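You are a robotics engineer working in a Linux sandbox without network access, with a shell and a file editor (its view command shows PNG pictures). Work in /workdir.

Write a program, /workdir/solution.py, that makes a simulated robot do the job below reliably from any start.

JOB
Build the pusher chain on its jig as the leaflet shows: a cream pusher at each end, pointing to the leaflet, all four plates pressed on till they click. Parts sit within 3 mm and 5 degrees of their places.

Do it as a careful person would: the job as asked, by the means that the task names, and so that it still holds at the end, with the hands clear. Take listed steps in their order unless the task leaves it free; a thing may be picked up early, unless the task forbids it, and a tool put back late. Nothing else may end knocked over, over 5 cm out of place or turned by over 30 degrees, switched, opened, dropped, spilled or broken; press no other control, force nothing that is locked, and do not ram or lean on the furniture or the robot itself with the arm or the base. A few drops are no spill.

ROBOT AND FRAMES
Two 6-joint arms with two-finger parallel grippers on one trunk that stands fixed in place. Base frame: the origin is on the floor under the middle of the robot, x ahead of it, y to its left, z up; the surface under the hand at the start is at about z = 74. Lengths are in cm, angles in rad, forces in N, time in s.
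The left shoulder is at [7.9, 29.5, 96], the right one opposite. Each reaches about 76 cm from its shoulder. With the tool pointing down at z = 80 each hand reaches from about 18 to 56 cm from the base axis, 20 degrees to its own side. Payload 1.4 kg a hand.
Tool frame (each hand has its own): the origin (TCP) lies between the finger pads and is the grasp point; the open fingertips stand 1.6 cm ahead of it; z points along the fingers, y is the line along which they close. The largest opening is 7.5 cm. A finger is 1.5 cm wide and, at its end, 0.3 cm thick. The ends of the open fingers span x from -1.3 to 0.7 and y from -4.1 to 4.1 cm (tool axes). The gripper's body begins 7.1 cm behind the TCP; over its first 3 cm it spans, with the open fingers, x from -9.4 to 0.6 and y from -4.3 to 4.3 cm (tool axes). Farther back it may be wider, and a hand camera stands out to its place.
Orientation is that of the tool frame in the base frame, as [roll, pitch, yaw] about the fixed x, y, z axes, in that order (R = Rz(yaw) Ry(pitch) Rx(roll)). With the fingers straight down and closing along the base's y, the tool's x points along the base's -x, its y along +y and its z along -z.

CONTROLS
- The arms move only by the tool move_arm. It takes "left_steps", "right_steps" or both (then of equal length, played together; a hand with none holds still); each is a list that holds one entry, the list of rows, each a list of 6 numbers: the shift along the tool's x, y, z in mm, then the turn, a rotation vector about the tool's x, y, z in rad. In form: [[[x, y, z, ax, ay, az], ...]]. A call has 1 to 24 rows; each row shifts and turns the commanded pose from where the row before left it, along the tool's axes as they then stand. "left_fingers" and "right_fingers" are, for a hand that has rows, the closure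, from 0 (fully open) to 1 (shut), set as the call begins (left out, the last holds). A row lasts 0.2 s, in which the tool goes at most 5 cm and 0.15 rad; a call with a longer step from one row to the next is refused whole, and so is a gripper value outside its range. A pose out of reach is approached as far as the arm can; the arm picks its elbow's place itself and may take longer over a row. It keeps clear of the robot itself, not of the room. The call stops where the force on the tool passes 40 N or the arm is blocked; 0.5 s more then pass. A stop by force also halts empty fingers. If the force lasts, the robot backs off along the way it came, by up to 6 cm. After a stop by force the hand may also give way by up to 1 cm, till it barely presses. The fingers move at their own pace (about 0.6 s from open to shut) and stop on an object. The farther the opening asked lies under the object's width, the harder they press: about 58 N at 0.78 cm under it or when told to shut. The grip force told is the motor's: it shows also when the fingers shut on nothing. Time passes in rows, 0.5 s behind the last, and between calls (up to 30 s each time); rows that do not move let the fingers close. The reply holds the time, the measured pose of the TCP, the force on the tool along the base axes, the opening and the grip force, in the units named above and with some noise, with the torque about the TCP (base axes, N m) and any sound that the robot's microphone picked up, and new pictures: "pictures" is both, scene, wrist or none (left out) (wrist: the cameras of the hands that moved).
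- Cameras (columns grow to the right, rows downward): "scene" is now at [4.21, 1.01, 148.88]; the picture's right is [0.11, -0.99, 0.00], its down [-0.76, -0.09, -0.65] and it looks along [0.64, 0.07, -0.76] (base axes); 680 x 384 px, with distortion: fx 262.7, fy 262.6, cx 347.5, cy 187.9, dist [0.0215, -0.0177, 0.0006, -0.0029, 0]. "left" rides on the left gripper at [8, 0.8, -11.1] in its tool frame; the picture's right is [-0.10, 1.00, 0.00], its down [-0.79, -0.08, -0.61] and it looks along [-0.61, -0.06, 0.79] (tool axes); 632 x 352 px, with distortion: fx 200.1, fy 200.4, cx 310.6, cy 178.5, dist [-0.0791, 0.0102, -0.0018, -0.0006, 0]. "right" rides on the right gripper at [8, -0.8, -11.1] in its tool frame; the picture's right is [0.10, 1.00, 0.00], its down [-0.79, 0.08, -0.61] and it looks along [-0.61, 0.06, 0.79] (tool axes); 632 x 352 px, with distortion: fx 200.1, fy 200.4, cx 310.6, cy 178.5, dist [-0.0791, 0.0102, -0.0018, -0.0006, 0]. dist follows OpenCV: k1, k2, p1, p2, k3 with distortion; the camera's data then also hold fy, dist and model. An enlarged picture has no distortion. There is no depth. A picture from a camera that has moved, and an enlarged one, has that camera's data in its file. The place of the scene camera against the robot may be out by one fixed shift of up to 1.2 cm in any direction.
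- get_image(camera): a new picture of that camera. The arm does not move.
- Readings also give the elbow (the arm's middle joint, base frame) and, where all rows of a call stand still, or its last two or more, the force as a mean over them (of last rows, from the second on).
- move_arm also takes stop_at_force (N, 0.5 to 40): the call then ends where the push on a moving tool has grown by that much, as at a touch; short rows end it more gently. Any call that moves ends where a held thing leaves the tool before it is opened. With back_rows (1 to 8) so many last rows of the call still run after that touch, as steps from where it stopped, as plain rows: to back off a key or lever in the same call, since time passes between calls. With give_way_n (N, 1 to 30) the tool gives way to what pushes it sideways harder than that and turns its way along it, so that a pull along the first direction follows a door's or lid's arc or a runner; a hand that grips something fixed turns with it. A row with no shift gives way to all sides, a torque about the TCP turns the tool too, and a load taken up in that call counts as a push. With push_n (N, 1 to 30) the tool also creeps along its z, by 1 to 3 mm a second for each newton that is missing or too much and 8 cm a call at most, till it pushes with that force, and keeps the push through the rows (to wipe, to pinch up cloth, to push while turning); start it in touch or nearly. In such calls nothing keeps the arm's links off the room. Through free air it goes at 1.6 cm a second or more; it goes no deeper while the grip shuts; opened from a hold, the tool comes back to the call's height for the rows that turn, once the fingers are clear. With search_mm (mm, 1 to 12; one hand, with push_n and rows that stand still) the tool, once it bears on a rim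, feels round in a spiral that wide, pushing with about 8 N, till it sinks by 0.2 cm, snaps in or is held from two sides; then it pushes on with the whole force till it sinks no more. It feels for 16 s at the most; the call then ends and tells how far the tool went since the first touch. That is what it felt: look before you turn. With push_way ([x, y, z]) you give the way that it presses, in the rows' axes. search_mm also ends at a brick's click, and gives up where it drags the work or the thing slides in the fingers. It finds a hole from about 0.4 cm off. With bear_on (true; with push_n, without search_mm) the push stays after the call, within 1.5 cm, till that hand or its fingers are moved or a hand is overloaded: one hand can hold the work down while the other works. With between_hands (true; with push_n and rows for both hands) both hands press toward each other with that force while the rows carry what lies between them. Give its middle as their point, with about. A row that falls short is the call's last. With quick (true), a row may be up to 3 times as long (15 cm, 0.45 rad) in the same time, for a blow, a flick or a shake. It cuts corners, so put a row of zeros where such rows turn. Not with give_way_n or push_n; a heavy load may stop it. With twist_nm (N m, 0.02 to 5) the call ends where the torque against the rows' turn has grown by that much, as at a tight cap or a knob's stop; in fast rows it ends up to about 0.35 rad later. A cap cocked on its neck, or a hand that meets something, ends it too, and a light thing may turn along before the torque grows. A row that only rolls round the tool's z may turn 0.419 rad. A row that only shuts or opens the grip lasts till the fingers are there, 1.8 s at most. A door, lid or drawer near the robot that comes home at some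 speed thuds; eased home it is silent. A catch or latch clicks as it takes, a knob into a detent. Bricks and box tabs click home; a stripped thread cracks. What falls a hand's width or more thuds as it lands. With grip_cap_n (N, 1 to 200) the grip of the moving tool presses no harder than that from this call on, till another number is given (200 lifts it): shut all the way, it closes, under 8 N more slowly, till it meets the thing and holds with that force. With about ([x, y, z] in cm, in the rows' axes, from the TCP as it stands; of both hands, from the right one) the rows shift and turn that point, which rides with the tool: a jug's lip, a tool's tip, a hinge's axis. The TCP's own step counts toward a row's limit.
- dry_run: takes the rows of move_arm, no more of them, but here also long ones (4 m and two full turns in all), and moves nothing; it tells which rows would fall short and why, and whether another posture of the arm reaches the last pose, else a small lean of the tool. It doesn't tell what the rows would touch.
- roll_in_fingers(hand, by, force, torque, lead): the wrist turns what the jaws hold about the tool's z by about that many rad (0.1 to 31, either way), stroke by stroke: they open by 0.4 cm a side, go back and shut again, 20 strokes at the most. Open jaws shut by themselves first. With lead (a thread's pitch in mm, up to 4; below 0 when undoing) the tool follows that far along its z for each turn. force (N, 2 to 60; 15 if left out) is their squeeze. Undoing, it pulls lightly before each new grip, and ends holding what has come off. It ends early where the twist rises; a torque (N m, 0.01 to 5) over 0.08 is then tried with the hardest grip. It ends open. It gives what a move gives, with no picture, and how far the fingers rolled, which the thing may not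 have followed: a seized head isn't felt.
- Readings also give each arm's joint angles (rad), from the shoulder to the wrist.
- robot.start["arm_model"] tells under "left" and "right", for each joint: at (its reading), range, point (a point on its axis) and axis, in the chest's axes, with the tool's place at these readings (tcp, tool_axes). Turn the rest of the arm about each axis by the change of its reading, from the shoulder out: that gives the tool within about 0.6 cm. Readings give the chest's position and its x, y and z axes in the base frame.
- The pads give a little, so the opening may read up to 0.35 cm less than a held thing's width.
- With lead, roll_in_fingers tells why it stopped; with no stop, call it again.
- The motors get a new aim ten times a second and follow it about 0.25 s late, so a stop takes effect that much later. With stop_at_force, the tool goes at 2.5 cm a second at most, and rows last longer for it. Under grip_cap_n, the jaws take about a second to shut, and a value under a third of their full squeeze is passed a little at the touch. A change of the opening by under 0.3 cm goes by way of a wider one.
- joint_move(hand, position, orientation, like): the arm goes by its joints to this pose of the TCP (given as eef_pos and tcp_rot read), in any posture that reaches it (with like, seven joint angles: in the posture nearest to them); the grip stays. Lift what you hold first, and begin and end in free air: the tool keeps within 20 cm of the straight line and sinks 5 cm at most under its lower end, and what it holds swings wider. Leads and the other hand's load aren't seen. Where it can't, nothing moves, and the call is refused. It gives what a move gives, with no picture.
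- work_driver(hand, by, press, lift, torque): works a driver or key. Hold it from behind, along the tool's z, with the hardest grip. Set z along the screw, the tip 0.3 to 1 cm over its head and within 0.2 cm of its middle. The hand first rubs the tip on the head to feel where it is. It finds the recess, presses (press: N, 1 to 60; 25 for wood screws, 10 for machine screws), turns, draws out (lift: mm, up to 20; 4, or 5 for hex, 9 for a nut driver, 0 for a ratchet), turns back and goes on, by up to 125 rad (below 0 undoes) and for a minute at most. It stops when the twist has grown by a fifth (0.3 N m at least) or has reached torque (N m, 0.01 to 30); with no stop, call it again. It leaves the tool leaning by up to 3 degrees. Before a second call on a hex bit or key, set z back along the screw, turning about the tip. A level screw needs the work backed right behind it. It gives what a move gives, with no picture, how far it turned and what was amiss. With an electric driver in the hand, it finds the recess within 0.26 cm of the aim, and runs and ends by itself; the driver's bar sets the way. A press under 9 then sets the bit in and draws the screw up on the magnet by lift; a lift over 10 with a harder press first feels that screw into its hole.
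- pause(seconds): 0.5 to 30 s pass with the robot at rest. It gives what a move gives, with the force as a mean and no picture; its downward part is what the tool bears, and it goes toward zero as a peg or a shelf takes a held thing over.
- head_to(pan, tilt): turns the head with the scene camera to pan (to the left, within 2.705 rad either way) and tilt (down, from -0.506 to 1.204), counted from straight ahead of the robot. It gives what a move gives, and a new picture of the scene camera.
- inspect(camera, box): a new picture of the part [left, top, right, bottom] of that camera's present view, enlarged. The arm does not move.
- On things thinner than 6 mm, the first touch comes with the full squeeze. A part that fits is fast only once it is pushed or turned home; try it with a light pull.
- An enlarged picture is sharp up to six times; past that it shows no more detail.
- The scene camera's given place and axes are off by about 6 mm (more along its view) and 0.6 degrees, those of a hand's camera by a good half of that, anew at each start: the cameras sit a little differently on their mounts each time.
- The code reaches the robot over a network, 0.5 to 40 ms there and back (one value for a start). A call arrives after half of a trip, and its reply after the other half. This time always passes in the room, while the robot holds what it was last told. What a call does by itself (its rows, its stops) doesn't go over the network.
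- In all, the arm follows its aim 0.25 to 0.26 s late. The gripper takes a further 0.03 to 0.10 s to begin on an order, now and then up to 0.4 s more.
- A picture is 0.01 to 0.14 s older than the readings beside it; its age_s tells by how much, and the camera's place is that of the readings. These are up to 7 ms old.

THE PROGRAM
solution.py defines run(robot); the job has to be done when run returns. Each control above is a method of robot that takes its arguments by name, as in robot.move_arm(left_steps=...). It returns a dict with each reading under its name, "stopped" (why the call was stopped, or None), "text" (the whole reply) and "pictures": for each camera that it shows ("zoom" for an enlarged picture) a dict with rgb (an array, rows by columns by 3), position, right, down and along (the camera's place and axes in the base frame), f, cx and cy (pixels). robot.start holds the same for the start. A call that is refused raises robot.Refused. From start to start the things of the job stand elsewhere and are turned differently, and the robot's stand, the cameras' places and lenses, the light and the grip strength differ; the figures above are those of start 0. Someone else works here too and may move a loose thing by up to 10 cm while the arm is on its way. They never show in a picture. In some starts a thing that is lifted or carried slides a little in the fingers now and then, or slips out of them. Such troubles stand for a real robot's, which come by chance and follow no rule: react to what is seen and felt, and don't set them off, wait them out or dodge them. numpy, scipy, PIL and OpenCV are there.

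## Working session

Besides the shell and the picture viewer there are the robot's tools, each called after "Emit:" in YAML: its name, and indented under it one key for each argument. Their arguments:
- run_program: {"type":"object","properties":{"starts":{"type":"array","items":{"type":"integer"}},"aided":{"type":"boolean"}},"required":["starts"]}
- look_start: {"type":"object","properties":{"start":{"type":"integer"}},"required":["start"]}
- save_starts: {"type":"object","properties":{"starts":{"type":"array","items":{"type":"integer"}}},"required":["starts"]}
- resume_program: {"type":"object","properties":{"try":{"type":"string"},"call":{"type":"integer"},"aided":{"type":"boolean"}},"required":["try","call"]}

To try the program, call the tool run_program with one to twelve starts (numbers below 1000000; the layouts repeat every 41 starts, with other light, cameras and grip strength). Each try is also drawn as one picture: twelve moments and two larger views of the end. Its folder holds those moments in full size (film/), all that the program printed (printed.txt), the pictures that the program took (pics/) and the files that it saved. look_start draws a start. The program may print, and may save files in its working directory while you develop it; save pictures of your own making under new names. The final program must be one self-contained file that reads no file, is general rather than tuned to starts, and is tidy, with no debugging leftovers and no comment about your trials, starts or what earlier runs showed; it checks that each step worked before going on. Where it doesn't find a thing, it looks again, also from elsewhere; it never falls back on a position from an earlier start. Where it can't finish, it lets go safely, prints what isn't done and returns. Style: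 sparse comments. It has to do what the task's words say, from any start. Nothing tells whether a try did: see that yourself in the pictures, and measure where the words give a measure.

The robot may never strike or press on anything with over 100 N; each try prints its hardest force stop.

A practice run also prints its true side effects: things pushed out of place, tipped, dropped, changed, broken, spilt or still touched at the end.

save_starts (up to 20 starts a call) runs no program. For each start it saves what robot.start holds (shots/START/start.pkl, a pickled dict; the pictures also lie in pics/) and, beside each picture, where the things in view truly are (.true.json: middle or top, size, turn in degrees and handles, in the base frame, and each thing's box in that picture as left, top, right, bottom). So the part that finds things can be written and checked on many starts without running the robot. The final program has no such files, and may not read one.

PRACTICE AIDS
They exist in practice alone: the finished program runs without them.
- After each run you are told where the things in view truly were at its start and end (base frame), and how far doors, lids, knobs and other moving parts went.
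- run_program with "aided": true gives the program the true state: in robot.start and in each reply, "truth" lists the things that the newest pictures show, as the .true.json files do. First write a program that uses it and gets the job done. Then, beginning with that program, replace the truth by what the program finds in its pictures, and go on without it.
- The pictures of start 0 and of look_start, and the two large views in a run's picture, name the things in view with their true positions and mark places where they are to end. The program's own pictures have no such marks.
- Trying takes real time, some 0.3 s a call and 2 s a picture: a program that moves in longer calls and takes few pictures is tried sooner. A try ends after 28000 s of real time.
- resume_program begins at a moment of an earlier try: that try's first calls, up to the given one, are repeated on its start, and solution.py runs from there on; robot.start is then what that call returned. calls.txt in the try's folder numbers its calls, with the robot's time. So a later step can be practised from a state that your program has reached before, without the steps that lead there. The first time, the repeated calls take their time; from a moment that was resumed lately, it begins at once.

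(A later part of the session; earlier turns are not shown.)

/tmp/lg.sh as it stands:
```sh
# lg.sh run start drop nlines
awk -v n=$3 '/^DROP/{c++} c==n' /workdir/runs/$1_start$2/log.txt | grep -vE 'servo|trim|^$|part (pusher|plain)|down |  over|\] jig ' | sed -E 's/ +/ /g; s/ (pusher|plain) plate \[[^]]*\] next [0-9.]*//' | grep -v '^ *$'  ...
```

View /tmp/m.png

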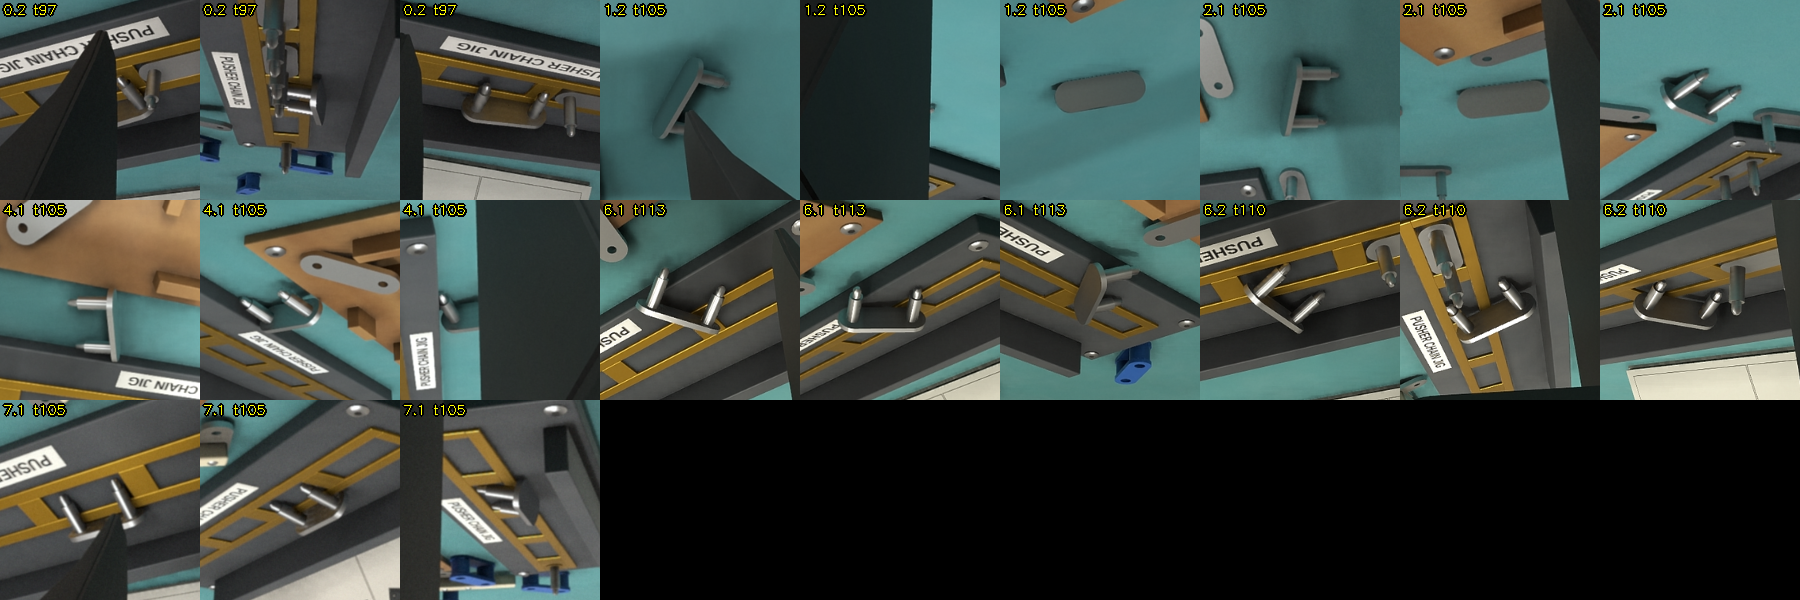

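```bash
cd /workdir && sh /tmp/lg.sh 022 0 2 28; echo; sh /tmp/lg.sh 022 4 1 10; echo; sh /tmp/lg.sh 022 2 1 40
```

```text
DROP 2 pin link lay_jig at [55.34 1.87 80.81]
Setback: the held thing left the tool
 inner link [0.85 0.84 0.82 0.81] next 0.2
 pin link [0.85 0.83 0.65 0.48] next 0.47
 part inner link [ 54.28 -23.36 74.04] tilt 0 score 0.85
 part inner link [ 47.99 -39.85 74.02] tilt 1 score 0.84
 part inner link [ 44.34 -20.88 74.04] tilt 1 score 0.82
 part inner link [ 33.15 -39.84 74.01] tilt 1 score 0.81
 part pin link [38.02 39.39 74. ] tilt 0 score 0.65
 part pin link [52.1 0.37 75.57] tilt 3 score 0.48
TRUTH [52.5, 12.5, 76.6] tilt 0 yaw 90.0; [52.5, 5.3, 76.6] tilt 0 yaw 90.0; [38.5, 38.9, 75.4] tilt 0 yaw 5.0; [53.4, 0.0, 75.9] tilt 97 yaw 96.0;
[30] after drop
[31] locate pin link [0.34 0.28] ends 0.23 face 0.82 share 0.93 tilt 3.4 z 75.13 d [ 4.44 2.46 -4.39 1. -2.14 0.56]
[32] locate pin link [0.34 0.27] ends 0.24 face 0.82 share 0.92 tilt 3.4 z 75.13 d [ 4.44 2.47 -4.4 0.68 -1.94 0.24]
Setback: one pin link is not where it was seen
 inner link [0.85 0.84 0.82 0.8 ] next 0.19
 pin link [0.85 0.83 0.65] next 0.45
 part inner link [ 54.31 -23.37 74. ] tilt 0 score 0.85
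 part inner link [ 47.99 -39.85 74.02] tilt 1 score 0.84
 part inner link [ 44.34 -20.88 74.04] tilt 1 score 0.82
 part inner link [ 33.15 -39.84 74.01] tilt 1 score 0.80
 part pin link [38.02 39.39 74. ] tilt 0 score 0.65
TRUTH [52.5, 12.5, 76.6] tilt 0 yaw 90.0; [52.5, 5.3, 76.6] tilt 0 yaw 90.0; [38.5, 38.9, 75.4] tilt 0 yaw 5.0; [53.4, 0.0, 75.9] tilt 97 yaw 96.0;
[33] locate pin link [0.81] ends 0.74 face 1.00 share 1.00 tilt 0.1 z 74.08 d [-0.84 -0.1 0.86 0.15 -0.42 -0.32]
== pin link [37.93 39.38] left w4.38/4.38 pitch 23 to 3.6 cost 2.6
[34] locate pin link [0.76] ends 0.69 face 1.00 share 1.00 tilt 0.1 z 74.06 d [-0.86 -0.59 -0.22 -0.02 -0.01 -0.07]
shut gap 4.19 for 4.38 touches False miss [-0.69 -0.63 0.25 0.15 0.07 -0.25] F [-1.03 -0.33 2.24]
[35] in hand 0.72 share 0.83 gap 4.19 d [ 0.32 -0.1 -0.01 0.11 -0.23 -0.36]

DROP 1 pin link lay_rack at [ 40.53 -10.93 79.26]
Setback: the held thing left the tool
 inner link [0.85 0.8 0.79 0.67] next 0.16
 pin link [0.79 0.74 0.66 0.56] next 0.46
 part inner link [ 44.29 -29.46 74.05] tilt 1 score 0.85
 part inner link [ 48.29 -44.34 74.05] tilt 1 score 0.80
 part inner link [ 51.18 -35.7 74.08] tilt 2 score 0.79
 part inner link [ 27.68 -14.06 74.05] tilt 2 score 0.67
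 part pin link [50.08 23.07 74.07] tilt 1 score 0.79
 part pin link [29.37 30.37 73.99] tilt 0 score 0.74

DROP 1 pin link lay_table at [42.23 26.25 77.28]
Setback: the held thing left the tool
 inner link [0.83 0.82 0.82 0.8 ] next 0.19
 pin link [0.85 0.86 0.76 0.74] next 0.43
 part inner link [ 52.42 -17.96 74.06] tilt 2 score 0.83
 part inner link [ 52. -33.99 73.99] tilt 1 score 0.82
 part inner link [ 40.98 -23.6 74. ] tilt 2 score 0.82
 part inner link [ 41.09 -35.15 74.08] tilt 2 score 0.80
 part pin link [42.21 26.32 75.13] tilt 107 score 0.86
 part pin link [51.6 25.37 74.04] tilt 0 score 0.76
 part pin link [55.1 36.29 74.01] tilt 0 score 0.74
TRUTH [52.5, 17.5, 76.6] tilt 0 yaw -90.0; [54.9, 35.8, 75.4] tilt 0 yaw 143.0; [51.5, 24.9, 75.4] tilt 0 yaw 180.0; [42.9, 27.5, 74.6] tilt 105 yaw 158.0;
[32] after drop
[33] locate pin link [0.61] ends 0.48 face 1.00 share 1.00 tilt 105.2 z 74.71 d [ 0.03 5.64 -4.26 0.72 -3.03 -8.98]
[34] locate pin link [0.6] ends 0.46 face 1.00 share 1.00 tilt 105.3 z 74.68 d [ 0.08 5.63 -4.57 0.93 -2.09 -8.99]
Setback: one pin link is not where it was seen
 inner link [0.83 0.82 0.81 0.8 ] next 0.19
 pin link [0.85 0.76 0.76 0.73] next 0.43
 part inner link [ 52.42 -17.97 74.06] tilt 2 score 0.83
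 part inner link [ 52. -33.98 74. ] tilt 1 score 0.82
 part inner link [ 40.99 -23.6 73.99] tilt 2 score 0.81
 part inner link [ 41.09 -35.15 74.08] tilt 2 score 0.80
 part pin link [51.59 25.37 74.05] tilt 0 score 0.76
 part pin link [42.19 26.32 75.24] tilt 108 score 0.76
 part pin link [55.08 36.28 74.05] tilt 0 score 0.73
TRUTH [52.5, 17.5, 76.6] tilt 0 yaw -90.0; [54.9, 35.8, 75.4] tilt 0 yaw 143.0; [51.5, 24.9, 75.4] tilt 0 yaw 180.0; [42.9, 27.5, 74.6] tilt 105 yaw 158.0;
[35] locate pin link [0.23] ends 0.22 face 0.93 share 1.00 tilt 102.8 z 75.04 d [ 3.79 3.73 -2.06 4.76 -3.84 1.31]
[36] locate pin link [0.24] ends 0.11 face 0.57 share 1.00 tilt 108.5 z 75.43 d [ -1.65 -15.16 1.9 -0.66 -2.11 2.15]
Setback: one pin link is not where it was seen
 inner link [0.83 0.82 0.81 0.8 ] next 0.17
 pin link [0.85 0.76 0.73 0.68] next 0.44
 part inner link [ 52.42 -17.97 74.05] tilt 2 score 0.83
 part inner link [ 52. -33.98 73.99] tilt 1 score 0.82
 part inner link [ 40.98 -23.6 73.99] tilt 2 score 0.81
 part inner link [ 41.09 -35.15 74.08] tilt 2 score 0.80
 part pin link [51.59 25.37 74.05] tilt 0 score 0.76
 part pin link [55.09 36.29 74.02] tilt 0 score 0.73
 part pin link [42.31 26.43 75.15] tilt 108 score 0.68
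TRUTH [52.5, 17.5, 76.6] tilt 0 yaw -90.0; [54.9, 35.8, 75.4] tilt 0 yaw 143.0; [51.5, 24.9, 75.4] tilt 0 yaw 180.0; [42.9, 27.5, 74.6] tilt 105 yaw 158.0;
[37] locate pin link [0.67] ends 0.57 face 1.00 share 1.00 tilt 105.2 z 74.76 d [-1.02 4.3 -3.88 1.62 -3.56 -7.31]
```

```bash
cd /workdir && sh /tmp/lg.sh 022 3 3 10; echo; sh /tmp/lg.sh 022 5 3 24; echo; sh /tmp/lg.sh 022 7 1 14; echo;  sh /tmp/lg.sh 022 6 2 14
```

```text
DROP 3 inner link lay_rack at [42.22 7.68 79.18]
Setback: the held thing left the tool
 inner link [0.82 0.91 0.81 0.56] next 0.67
 part inner link [ 58.98 -26.38 74.06] tilt 2 score 0.81
 part inner link [45.76 5.04 75.17] tilt 92 score 0.56
TRUTH [52.5, -12.5, 76.4] tilt 0 yaw 90.0; [58.5, -25.8, 74.9] tilt 0 yaw -175.0; [45.5, 6.3, 75.1] tilt 88 yaw 167.0; [52.6, -5.3, 76.4] tilt 0 yaw -90.0;
[77] after drop
[78] locate inner link [0.83] ends 0.89 face 1.00 share 1.00 tilt 0.2 z 74.10 d [-1.64 -1.49 0.43 2.11 -0.18 0.15]
== inner link [ 58.81 -26.53] right w1.8/1.8 pitch 15 to [31.55 5.9 74. ] cost 3.1
[79] locate inner link [0.8] ends 0.88 face 1.00 share 1.00 tilt 0.1 z 74.17 d [0.4 0.7 0.72 0.05 0.04 0.17]

DROP 3 inner link lay_jig at [43.17 -0.45 81.57]
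Setback: the held thing left the tool
 inner link [0.87 0.88 0.84 0.56] next 0.55
 part inner link [ 23.89 -39.34 74.04] tilt 2 score 0.84
 part inner link [44.16 -0.11 76.15] tilt 85 score 0.56
TRUTH [42.5, -7.6, 76.4] tilt 0 yaw 89.0; [42.5, -0.4, 76.4] tilt 180 yaw -90.0; [23.9, -39.1, 74.9] tilt 0 yaw 108.0; [45.4, -0.4, 76.1] tilt 90 yaw 88.0;
[85] after drop
[86] locate inner link [0.65] ends 0.33 face 1.00 share 0.56 tilt 88.7 z 76.12 d [-0.3 -0.87 -0.27 0.12 3.83 -2.34]
== inner link [44.13 -0.2 ] right w5.4/5.4 pitch 39 to [ 34.98 -14.75 76. ] cost 2.1
[87] locate inner link [0.66] ends 0.17 face 1.00 share 0.47 tilt 89.2 z 76.17 d [-1.08 -0.1 0.5 0.23 0.44 -0.15]
[88] locate inner link [0.66] ends 0.18 face 1.00 share 0.47 tilt 89.2 z 76.17 d [-1.11 -0.11 0.52 0.29 0.45 -0.04]
Setback: one inner link is not where it was seen
 inner link [0.87 0.88 0.83 0.5 ] next 0.5
 part inner link [ 23.88 -39.34 74.04] tilt 2 score 0.83
 part inner link [44.14 -0.11 76.17] tilt 85 score 0.50
TRUTH [42.5, -7.6, 76.4] tilt 0 yaw 89.0; [42.5, -0.4, 76.4] tilt 180 yaw -90.0; [23.9, -39.1, 74.9] tilt 0 yaw 108.0; [45.4, -0.4, 76.1] tilt 90 yaw 88.0;
[89] locate inner link [0.64] ends 0.30 face 1.00 share 0.56 tilt 88.8 z 76.11 d [-0.02 -1.38 -0.62 0.51 3.87 -1.79]
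[90] locate inner link [0.65] ends 0.32 face 1.00 share 0.55 tilt 88.7 z 76.10 d [-0.13 -1.57 -0.74 0.49 3.85 -1.78]
== inner link [44.13 -0.27] right w5.4/5.4 pitch 46 to [ 33.41 -13.06 76. ] cost 3.3
[91] locate inner link [0.66] ends 0.21 face 1.00 share 0.48 tilt 91.8 z 75.93 d [ 7.18 -0.41 -1.71 1.05 2.96 1.87]
[92] locate inner link [0.66] ends 0.22 face 1.00 share 0.48 tilt 91.8 z 75.93 d [ 7.16 -0.5 -1.69 1.06 2.96 1.86]
Setback: one inner link is not where it was seen
 inner link [0.87 0.88 0.83 0.46] next 0.51
 part inner link [ 23.89 -39.35 74.04] tilt 2 score 0.83

DROP 1 pin link lay_jig at [45.13 0.34 79.58]
Setback: the held thing left the tool
 inner link [0.85 0.83 0.83 0.83] next 0
 pin link [0.83 0.67 0.63 0.53] next 0.37
 part inner link [ 35.67 -20.93 74.09] tilt 2 score 0.85
 part inner link [ 29.13 -29.66 74.08] tilt 2 score 0.83
 part inner link [ 40.72 -28.05 74.06] tilt 2 score 0.83
 part inner link [ 47.95 -38.12 73.99] tilt 2 score 0.83
 part pin link [24.86 16.17 73.99] tilt 1 score 0.83
 part pin link [39.57 29.17 74.02] tilt 1 score 0.67
 part pin link [32.51 43.41 73.95] tilt 0 score 0.63
 part pin link [45.02 1.02 76.21] tilt 104 score 0.53
TRUTH [43.2, 0.8, 75.8] tilt 105 yaw 90.0; [32.2, 43.6, 75.4] tilt 0 yaw 159.0; [39.3, 29.4, 75.4] tilt 0 yaw -163.0; [24.6, 16.5, 75.4] tilt 0 yaw 87.0;
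[12] after drop

DROP 2 pin link lay_jig at [58.88 2.19 80.58]
Setback: the held thing left the tool
 inner link [0.88 0.83 0.82 0.82] next 0.19
 pin link [0.81 0.72 0.69 0.6 ] next 0.44
 part inner link [36.18 -0.74 73.99] tilt 1 score 0.88
 part inner link [ 45.41 -39.15 74.07] tilt 2 score 0.83
 part inner link [61.62 20.41 74.02] tilt 2 score 0.82
 part inner link [ 66.88 -44.18 74. ] tilt 2 score 0.82
 part pin link [54.65 35.69 74.03] tilt 1 score 0.72
 part pin link [36.83 40.46 74.06] tilt 1 score 0.69
 part pin link [58.43 3.36 76.39] tilt 110 score 0.60
TRUTH [37.7, 40.8, 75.4] tilt 0 yaw 11.0; [55.6, 36.1, 75.4] tilt 0 yaw -145.0; [57.5, 12.5, 76.6] tilt 0 yaw -90.0; [58.8, 5.0, 75.9] tilt 110 yaw -161.0;
[36] after drop
[37] locate pin link [0.84] ends 0.79 face 1.00 share 1.00 tilt 0.1 z 74.10 d [ 0.39 3.43 0.66 0.83 -0.54 -0.34]
```

```bash
cd /workdir; ls; wc -l src/*.py; cat build.py
```

```text
bak
bodyd.pkl
build.py
bundle.py
cal.pkl
calp.pkl
dev.py
e1.py
e10.py
e11.py
e11a.py
e12.py
e12a.py
e2.py
e3.py
e4.py
e5.py
e6.py
e7.py
e8.py
e9.py
ed.py
exp_base.py
exp_lib.py
fake.py
geo.py
jigs.pkl
keys.py
kin.py
lin.pkl
mont.py
pics
replay.py
runs
shots
solution.py
src
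start0
surv0.pkl
surv1.pkl
survey.py
t1.py
t10.py
t11.py
t12.py
t13.py
t14.py
t15.py
t16.py
t17.py
t2.py
t3.py
t4.py
t5.py
t6.py
t7.py
t8.py
t9.py
tmp
xlib.py
  102 src/a_geom.py
  141 src/b_shapes.py
   41 src/c_gripper.py
   66 src/c_kin.py
  102 src/c_models.py
  171 src/d_fit.py
   62 src/e_detect.py
   61 src/f_model.py
   73 src/g_terrain.py
  195 src/h_arm.py
  116 src/i_grasp.py
  173 src/j_scene.py
  190 src/k_bench.py
  144 src/l_plan.py
  274 src/m_work.py
  100 src/n_job.py
 2011 total
"""build.py final | build.py exp.py [more.py]: concatenates src/*.py (+ experiment files) into solution.py"""
import sys,glob
out=''.join(open(f).read() for f in sorted(glob.glob('/workdir/src/*.py')))
if sys.argv[1:]==['final']:
    out=''.join(l for l in out.splitlines(True) if '#DBG' not in l)
else:
    out+='\nimport pickle,time\nnp.set_printoptions(precision=3,suppress=True,linewidth=220)\n'+''.join('\n'+open(f).read() for f in sys.argv[1:])
open('/workdir/solution.py','w').write(out);compile(out,'solution.py','exec');print(len(out.splitlines()),'lines')
```

```bash
cd /workdir; cp -r src bak/src_c8; cat src/a_geom.py src/b_shapes.py src/c_gripper.py src/c_kin.py src/c_models.py
```

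```text
"""Builds the pusher chain on its jig. Lengths are in cm, angles in rad."""
import contextlib
import copy
import functools
import itertools

import cv2
import numpy as np
from scipy.spatial import ConvexHull
from scipy.spatial.transform import Rotation

DEG = np.pi / 180
TABLE = 74.0
UP = np.array([0.0, 0.0, 1.0])
RNG = np.random.default_rng(0)


# ---------------------------------------------------------------- geometry

def rx(a):
    c, s = np.cos(a), np.sin(a)
    return np.array([[1, 0, 0], [0, c, -s], [0, s, c]])


def ry(a):
    c, s = np.cos(a), np.sin(a)
    return np.array([[c, 0, s], [0, 1, 0], [-s, 0, c]])


def rz(a):
    c, s = np.cos(a), np.sin(a)
    return np.array([[c, -s, 0], [s, c, 0], [0, 0, 1]])


def rot(vector):
    return cv2.Rodrigues(np.array(vector, float))[0]


def rotvec(R):
    return Rotation.from_matrix(R).as_rotvec()


def pose(p=(0, 0, 0), R=np.eye(3)):
    X = np.eye(4)
    X[:3, :3], X[:3, 3] = R, p
    return X


def inv(X):
    return pose(-X[:3, :3].T @ X[:3, 3], X[:3, :3].T)


def apply(X, points):
    return np.asarray(points, float) @ X[:3, :3].T + X[:3, 3]


def unit(v):
    v = np.asarray(v, float)
    return v / np.maximum(np.linalg.norm(v, axis=-1, keepdims=True), 1e-9)


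def shifted(X, d):
    return pose(X[:3, 3] + d, X[:3, :3])


def raised(X, height):
    return shifted(X, UP * height)


def moved(X, twist, pivot=None):
    """X shifted by twist[:3] and turned by twist[3:] about the pivot, in world axes."""
    pivot = X[:3, 3] if pivot is None else pivot
    R = rot(twist[3:])
    return pose(pivot + twist[:3] + R @ (X[:3, 3] - pivot), R @ X[:3, :3])


def twist_between(A, B, pivot=None):
    pivot = A[:3, 3] if pivot is None else pivot
    D = B @ inv(A)
    return np.r_[apply(D, pivot) - pivot, rotvec(D[:3, :3])]


def distance(A, B):
    return np.linalg.norm(A[:3, 3] - B[:3, 3])


def tilt_of(X):
    return np.arccos(np.clip(X[2, 2], -1, 1))


def tipped(X):
    return tilt_of(X) > 68 * DEG


def yaw_of(X):
    return np.arctan2(X[1, 0], X[0, 0])


def spread(xy, z, tilt, yaw):
    return np.diag(np.square([xy, xy, z, tilt * DEG, tilt * DEG, yaw * DEG]))


# ---------------------------------------------------------------- shapes

# An edge is sought as a fall of this mix of red, green and blue from inside to outside.
# ANY and FAINT edges may be of any colour, and FAINT ones may be missing.
ANY, FAINT, WARM, NEUTRAL, BRIGHT, BLUE, DARK = range(7)
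CONTRAST = np.array([[0, 0, 0], [0, 0, 0], [1, 0, -1], [1, -1, 0], [.5, .6, .5], [0, -1, 1], [-.5, -.6, -.5]], np.float32)


def rect(x0, x1, y0, y1):
    return np.array([[x0, y0], [x1, y0], [x1, y1], [x0, y1]], float)


def circle(x, y, r, n=24):
    a = np.arange(n) * 2 * np.pi / n
    return np.c_[x + r * np.cos(a), y + r * np.sin(a)]


def stadium(half, r, n=12):
    a = np.linspace(-np.pi / 2, np.pi / 2, n + 1)
    end = np.c_[half + r * np.cos(a), r * np.sin(a)]
    return np.r_[end, -end]


def lift_to(outline, z):
    return np.c_[outline, np.full(len(outline), z)]


class Solid:
    """A convex body."""

    def __init__(self, points):
        self.points = np.array(points, float)
        self.planes = np.unique(ConvexHull(self.points).equations.round(6), axis=0)
        self.middle = (self.points.min(0) + self.points.max(0)) / 2
        self.radius = np.linalg.norm(self.points - self.middle, axis=1).max()

    def gap(self, points):
        """A lower bound of each point's distance, negative inside."""
        return (points @ self.planes[:, :3].T + self.planes[:, 3]).max(-1)

    def hides(self, points, eye, grow):
        rays = eye - points
        along = np.clip(((self.middle - points) * rays).sum(1) / (rays * rays).sum(1), 0, 1)
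        near = np.linalg.norm(points + along[:, None] * rays - self.middle, axis=1) < self.radius + 2 * abs(grow)
        hidden = np.zeros(len(points), bool)
        if near.any():
            start = points[near] @ self.planes[:, :3].T + self.planes[:, 3] - grow
            rate = rays[near] @ self.planes[:, :3].T
            rate[np.abs(rate) < 1e-9] = 1e-9
            t = -start / rate
            hidden[near] = np.where(rate < 0, t, 0).max(1).clip(0) < np.where(rate > 0, t, 1).min(1).clip(max=1)
        return hidden


def prism(outline, z0, z1):
    return Solid(np.r_[lift_to(outline, z0), lift_to(outline, z1)])


class Shape:
    """Convex bodies, with the edges that a camera can see of them."""

    def __init__(self, step):
        self.step, self.solids, self.rounds = step, [], []
        self.edges = np.zeros((0, 11))
        self.flips, self.height = 0, -np.inf

    def reversible(self, height):
        """Declares that the edges so far look the same from below, as those of a body of this height."""
        self.flips, self.height = len(self.edges), height

    def body(self, outline, z0, z1):
        self.solids.append(prism(outline, z0, z1))

    def line(self, points, inward, contrast, rim=False, step=None):
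        """Edge points along a polyline; a rim counts only where the body ends in the picture."""
        points = np.array(points, float)
        run = np.r_[0, np.linalg.norm(np.diff(points, axis=0), axis=1).cumsum()]
        n = max(2, round(run[-1] / (step or self.step)))
        s = (np.arange(n) + 0.5) * run[-1] / n
        at = np.stack([np.interp(s, run, c) for c in points.T], 1)
        tangent = unit(np.diff(points, axis=0))[np.searchsorted(run, s) - 1]
        self.edges = np.r_[self.edges, np.c_[at, tangent, inward(tangent), np.full(n, contrast), np.full(n, rim)]]

    def loop(self, outline, z, contrast, hole=False, rim=False, step=None):
        closed = lift_to(np.r_[outline, outline[:1]], z)
        runs = [closed[i:i + 2] for i in range(4)] if len(outline) == 4 else [closed]
        for run in runs:
            if len(run) == 2:
                run = run + np.outer([1, -1], unit(run[1] - run[0])) * 0.12
            self.line(run, lambda t: np.cross(UP, t) * (-1 if hole else 1), contrast, rim, step)

    def foot(self, outline, z, contrast, step=None):
        closed = lift_to(np.r_[outline, outline[:1]], z)
        self.line(closed, lambda t: np.cross(UP, t) * 0.05 + UP, contrast, step=step)

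    def round(self, x, y, r0, r1, z0, z1, contrast):
        self.rounds.append((x, y, r0, r1, z0, z1, contrast))

    def add(self, other, X, thin=1):
        """Takes in another shape that stands upright at the pose X."""
        self.solids += [Solid(apply(X, solid.points)) for solid in other.solids]
        e, R = other.edges[::thin], X[:3, :3]
        self.edges = np.r_[self.edges, np.c_[apply(X, e[:, :3]), e[:, 3:6] @ R.T, e[:, 6:9] @ R.T, e[:, 9:]]]
        for x, y, r0, r1, z0, z1, contrast in other.rounds:
            self.round(*apply(X, (x, y, 0))[:2], r0, r1, z0 + X[2, 3], z1 + X[2, 3], contrast)

    def visible(self, eye):
        """Rows of point, tangent, inward direction and contrast, seen from the eye."""
        rows = [self.edges.copy()]
        if eye[2] < self.height / 2:
            rows[0][:self.flips, 2:9:3] = (self.height, 0, 0) - self.edges[:self.flips, 2:9:3]
        for x, y, r0, r1, z0, z1, contrast in self.rounds:
            ahead = np.r_[eye[:2] - (x, y), 0]
            cosine = r0 / max(np.linalg.norm(ahead), r0)
            if cosine > 0.3:
                continue
            n = max(2, round((z1 - z0) / self.step))
            k = (np.arange(n)[:, None] + 0.5) / n
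            for side in (1, -1):
                out = unit(ahead) * cosine + side * np.cross(UP, unit(ahead)) * np.sqrt(1 - cosine ** 2)
                a, b = (x, y, z0) + out * r0, (x, y, z1) + out * r1
                rows.append(np.c_[a + k * (b - a), np.tile(np.r_[unit(b - a), -out, contrast, 0], (n, 1))])
        rows = np.concatenate(rows)
        rows = rows[(rows[:, 10] == 0) | (((eye - rows[:, :3]) * rows[:, 6:9]).sum(1) > 0)]
        return rows[~self.hides(rows[:, :3], eye, -0.012)]

    def hides(self, points, eye, grow):
        hidden = np.zeros(len(points), bool)
        for solid in self.solids:
            hidden |= solid.hides(points, eye, grow)
        return hidden

    def gap(self, points, within=2.0):
        least = np.full(len(points), within)
        for solid in self.solids:
            near = np.linalg.norm(points - solid.middle, axis=1) < solid.radius + within
            if near.any():
                least[near] = np.minimum(least[near], solid.gap(points[near]))
        return least


TIP = 1.6
TIP_FRONT, TIP_BACK = 0.69, -0.49


def finger_section(z, gap):
    """Inner and outer y and the back edge's x of a finger at z along the tool."""
    outer = np.interp(-z, [-TIP, 1.17, 6.0], [0.265, 0.75, 2.75])
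    back = np.interp(-z, [-TIP, 2.0, 3.8, 4.5, 5.2], [TIP_BACK, -3.44, -5.75, -7.0, -9.4])
    return gap / 2 + 0.018 * (TIP - z), gap / 2 + outer, back


@functools.cache
def gripper(gap):
    """The gripper in its tool frame, with the finger edges that its own camera sees."""
    shape = Shape(0.15)
    for s in (1, -1):
        def corner(z, outer, back):
            section = finger_section(z, gap)
            return np.array([section[2] if back else TIP_FRONT, s * section[outer], z])

        for ends in itertools.pairwise((TIP, -1.17, -4.0, -5.2, -7.5)):
            shape.solids.append(Solid([corner(*key) for key in itertools.product(ends, (0, 1), (0, 1))]))
        pad = np.array([0, -0.02 * s, 0])
        for a, b, inward in ((corner(1.2, 1, 0), corner(-0.75, 1, 0), (0, -s, 0)),
                             (corner(-1.55, 1, 0), corner(-3.6, 1, 0), (0, -s, 0)),
                             (corner(1.3, 0, 1) + pad, corner(-2, 0, 1), (0, s, 0)),
                             (corner(TIP, 0, 1) + (0.2, 0, 0), corner(TIP, 0, 0) - (0.25, 0, 0), (0, s, 0))):
            shape.line([a, b], lambda t: 0 * t + inward, DARK)
        end = [[TIP_FRONT, s * (gap / 2 + y), TIP] for y in (0.1, 0.16)]
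        shape.line(end, lambda t: 0 * t + (-1, 0, -1), DARK, step=0.01)
    shape.solids.append(prism(rect(-9.4, 0.8, -4.4, 4.4), -15, -7.1))
    return shape


def own_fingers(gap):
    """The gripper's edges alone, so that no finger hides them."""
    shape = Shape(0.15)
    shape.edges = gripper(gap).edges
    return shape




# ---------------------------------------------------------------- the arms' kinematics

SIDES = {"left": -1.0, "right": 1.0}
LOWEST = np.array([-2.5, -1.5, 0.43, -1.53, 0.1, -2.05])
HIGHEST = np.array([3.0, 2.05, 3.0, 1.53, 3.05, 2.05])
HAND = np.array([4.4, 0, 16.63])
DOWN = np.diag([-1.0, 1.0, -1.0])


def shoulder(side):
    return np.array([6.0, -30 * SIDES[side], 96.0])


def chain(side, q):
    """The tool's pose, and a point and the direction of each joint's axis."""
    s = SIDES[side]
    R, p, points, axes = np.eye(3), shoulder(side), [], []
    for offset, axis, turn, angle in (((0, 0, 0), (0, 0, s), rz, s * q[0]), ((2, 0, 0), (0, 1, 0), ry, q[1]),
                                      ((0, 0, 26.4), (0, 1, 0), ry, q[2]), ((-6, 0, 24.5), (0, 1, 0), ry, q[3]),
                                      ((0, 0, 7.4), (s, 0, 0), rx, s * (q[4] - np.pi / 2)),
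                                      ((0, 0, 0), (0, 0, s), rz, s * q[5])):
        p = p + R @ offset
        points.append(p)
        axes.append(R @ axis)
        R = R @ turn(angle)
    return pose(p + R @ HAND, R), np.array(points), np.array(axes)


def forward(side, q):
    return chain(side, q)[0]


def joints_for(side, X):
    """Joint angles for one pose or a stack of poses; a pose too far away gives a negative elbow."""
    s, R = SIDES[side], X[..., :3, :3]
    wrist = X[..., :3, 3] - R @ HAND - shoulder(side)
    yaw = np.arctan2(wrist[..., 1], wrist[..., 0])
    ahead = np.cos(yaw)[..., None] * R[..., 0, :] + np.sin(yaw)[..., None] * R[..., 1, :]
    aside = np.cos(yaw)[..., None] * R[..., 1, :] - np.sin(yaw)[..., None] * R[..., 0, :]
    pitch = np.arctan2(ahead[..., 2], R[..., 2, 2]) % (2 * np.pi)
    out = np.hypot(wrist[..., 0], wrist[..., 1]) - 2 - 7.4 * np.sin(pitch)
    high = wrist[..., 2] - 7.4 * np.cos(pitch)
    upper, lower, crank = 26.4, np.hypot(24.5, 6), np.arctan2(6, 24.5)
    cosine = (out ** 2 + high ** 2 - upper ** 2 - lower ** 2) / (2 * upper * lower)
    bend = np.arccos(np.clip(cosine, -1, 1))
    lean = np.arctan2(out, high) - np.arctan2(lower * np.sin(bend), upper + lower * np.cos(bend))
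    return np.stack([s * yaw, lean, bend + crank - np.sqrt(2 * np.maximum(cosine - 1, 0)), pitch - lean - bend - crank,
                     np.pi / 2 - s * np.arcsin(np.clip(aside[..., 2], -1, 1)),
                     s * np.arctan2(aside[..., 0], aside[..., 1])], -1)


def leeway(q):
    return np.minimum(q - LOWEST, HIGHEST - q).min(-1)


def tool(yaw, pitch=0.0, roll=0.0):
    """Fingers down; at yaw 0 the camera is on the robot's side, and a negative pitch points them outward."""
    return rz(yaw) @ rx(roll) @ DOWN @ ry(pitch)


def mount(side):
    k = -SIDES[side]
    axes = [[-0.0972 * k, -0.788, -0.608], [0.995, -0.0775 * k, -0.0585 * k], [0, -0.611, 0.792]]
    return pose([8.04, 0.82 * k, -11.1], Rotation.from_matrix(axes).as_matrix())


# ---------------------------------------------------------------- the jig and the parts
# Jig frame: origin on the table amid the four pockets, x toward the fixed pin, y toward the leaflet.
# Part frame: origin amid the underside, x along the link, a pusher's bar along y.

PITCH, HALF, PLATE, RADIUS = 3.6, 1.8, 0.3, 0.9
POCKETS = (-10.8, -3.6, 3.6, 10.8)
FIXED_PIN = 16.2
FLOOR, FRAME = 1.2, 1.455
SHOULDER, PIN_TOP, INNER_TOP, BAR_TOP = 2.15, 2.81, 1.79, 1.28
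BASE, RACK = (-16.249, 19.846, -4.182, 6.645), (-14.229, 17.828, -18.542, -9.064)
RIBS = (-12.5, -8.7, -4.5, -0.7, 3.5, 7.3, 11.4, 15.3)


def add_pin(shape, x, z=0.0, edges=True):
    shape.body(circle(x, 0, 0.39, 12), z + PLATE, z + SHOULDER)
    shape.body(circle(x, 0, 0.248, 10), z + SHOULDER, z + 2.52)
    if edges:
        shape.round(x, 0, 0.39, 0.39, z + 0.4, z + SHOULDER - 0.05, ANY)
        shape.round(x, 0, 0.248, 0.248, z + SHOULDER + 0.03, z + 2.42, ANY)
        shape.round(x, 0, 0.248, 0.133, z + 2.42, z + PIN_TOP, ANY)
        shape.loop(circle(x, 0, 0.39), z + SHOULDER, ANY, step=0.12)
        shape.loop(circle(x, 0, 0.133), z + PIN_TOP, ANY, step=0.09)
        shape.loop(circle(x, 0, 0.393), z + PLATE, ANY, step=0.12)


def fixture_shape():
    shape = Shape(0.3)
    shape.body(rect(*BASE), 0, FLOOR)
    shape.loop(rect(*BASE), FLOOR, NEUTRAL, rim=True, step=1.0)
    shape.body(rect(-13.2, 16.8, 4.8, 5.8), FLOOR, 3.6)
    walls = [-14.258, *(x + s * 2.743 for x in POCKETS for s in (-1, 1)), 17.85]
    for a, b in zip(walls[::2], walls[1::2]):
        shape.body(rect(a, b, -0.931, 0.931), FLOOR, FRAME)
    shape.body(rect(walls[0], walls[-1], 0.931, 1.743), FLOOR, FRAME)
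    shape.body(rect(walls[0], walls[-1], -1.743, -0.931), FLOOR, FRAME)
    shape.loop(rect(walls[0], walls[-1], -1.743, 1.743), FRAME, WARM, rim=True)
    for x in POCKETS:
        shape.loop(rect(x - 2.743, x + 2.743, -0.931, 0.931), FRAME, WARM, hole=True, rim=True, step=0.15)
    add_pin(shape, FIXED_PIN, FLOOR, edges=False)
    shape.loop(rect(-3.779, 7.374, -3.775, -2.21), 1.236, BRIGHT)
    for x, y in itertools.product((-15.275, 18.876), (-3.192, 5.713)):
        shape.loop(circle(x, y, 0.55), 1.261, BRIGHT, step=0.2)
    shape.body(rect(*RACK), 0, 0.557)
    shape.loop(rect(*RACK), 0.557, WARM, rim=True, step=0.6)
    shape.foot(rect(*RACK), 0, WARM)
    for x in (-13.084, 16.651):
        shape.loop(circle(x, -10.233, 0.55), 0.618, ANY, step=0.3)
    for x in RIBS:
        shape.body(rect(x, x + 0.8, -17.65, -14.15), 0.557, 1.6)
    for x in (-3.6, 4.4):
        shape.body(rect(x, x + 2.75, -10.65, -9.9), 0.557, 1.9)
    return shape


def plate_shape(holes=True):
    shape = Shape(0.15)
    shape.body(stadium(HALF, RADIUS, 6), 0, PLATE)
    shape.loop(stadium(HALF, RADIUS), PLATE, ANY)
    shape.foot(stadium(HALF, RADIUS), 0, FAINT, step=0.25)
    for x in (-HALF, HALF) if holes else ():
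        shape.loop(circle(x, 0, 0.25), PLATE, ANY, hole=True, step=0.1)
    return shape


def pin_link_shape():
    shape = plate_shape(holes=False)
    shape.reversible(PLATE)
    for x in (-HALF, HALF):
        add_pin(shape, x)
    return shape


def inner_link_shape():
    shape = Shape(0.15)
    shape.body(stadium(HALF, RADIUS, 6), 0, PLATE)
    shape.body(stadium(HALF, RADIUS, 6), INNER_TOP - PLATE, INNER_TOP)
    shape.loop(stadium(HALF, RADIUS), INNER_TOP, ANY)
    shape.foot(stadium(HALF, RADIUS), 0, BLUE)
    for x in (-HALF, HALF):
        shape.loop(circle(x, 0, 0.405), INNER_TOP, BRIGHT, hole=True, step=0.1)
        shape.body(circle(x, 0, 0.77, 12), PLATE, INNER_TOP - PLATE)
        shape.round(x, 0, 0.77, 0.77, 0.35, INNER_TOP - 0.35, BLUE)
    shape.reversible(INNER_TOP)
    return shape


def pusher_shape():
    shape = plate_shape()
    shape.body(rect(-0.6, 0.6, -0.7, 6.51), PLATE, BAR_TOP)
    shape.body(rect(-0.7, 0.7, 0.5, 2.9), 0, PLATE)
    shape.loop(rect(-0.6, 0.6, -0.7, 6.51), BAR_TOP, BRIGHT, step=0.2)
    for y in (0.097, 2.209):
        shape.loop(circle(0, y, 0.3), BAR_TOP, ANY, step=0.12)
    return shape


FIXTURE = fixture_shape()
PIN, INNER, PLAIN, PUSHER = "pin link", "inner link", "plain plate", "pusher plate"
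ON_ITS_SIDE = {kind: pose(R=rx(roll * DEG)) @ pose((0, RADIUS, 0)) for kind, roll in ((PIN, 103), (INNER, 90))}
SHAPES = {PIN: pin_link_shape(), INNER: inner_link_shape(), PLAIN: plate_shape(), PUSHER: pusher_shape()}
```

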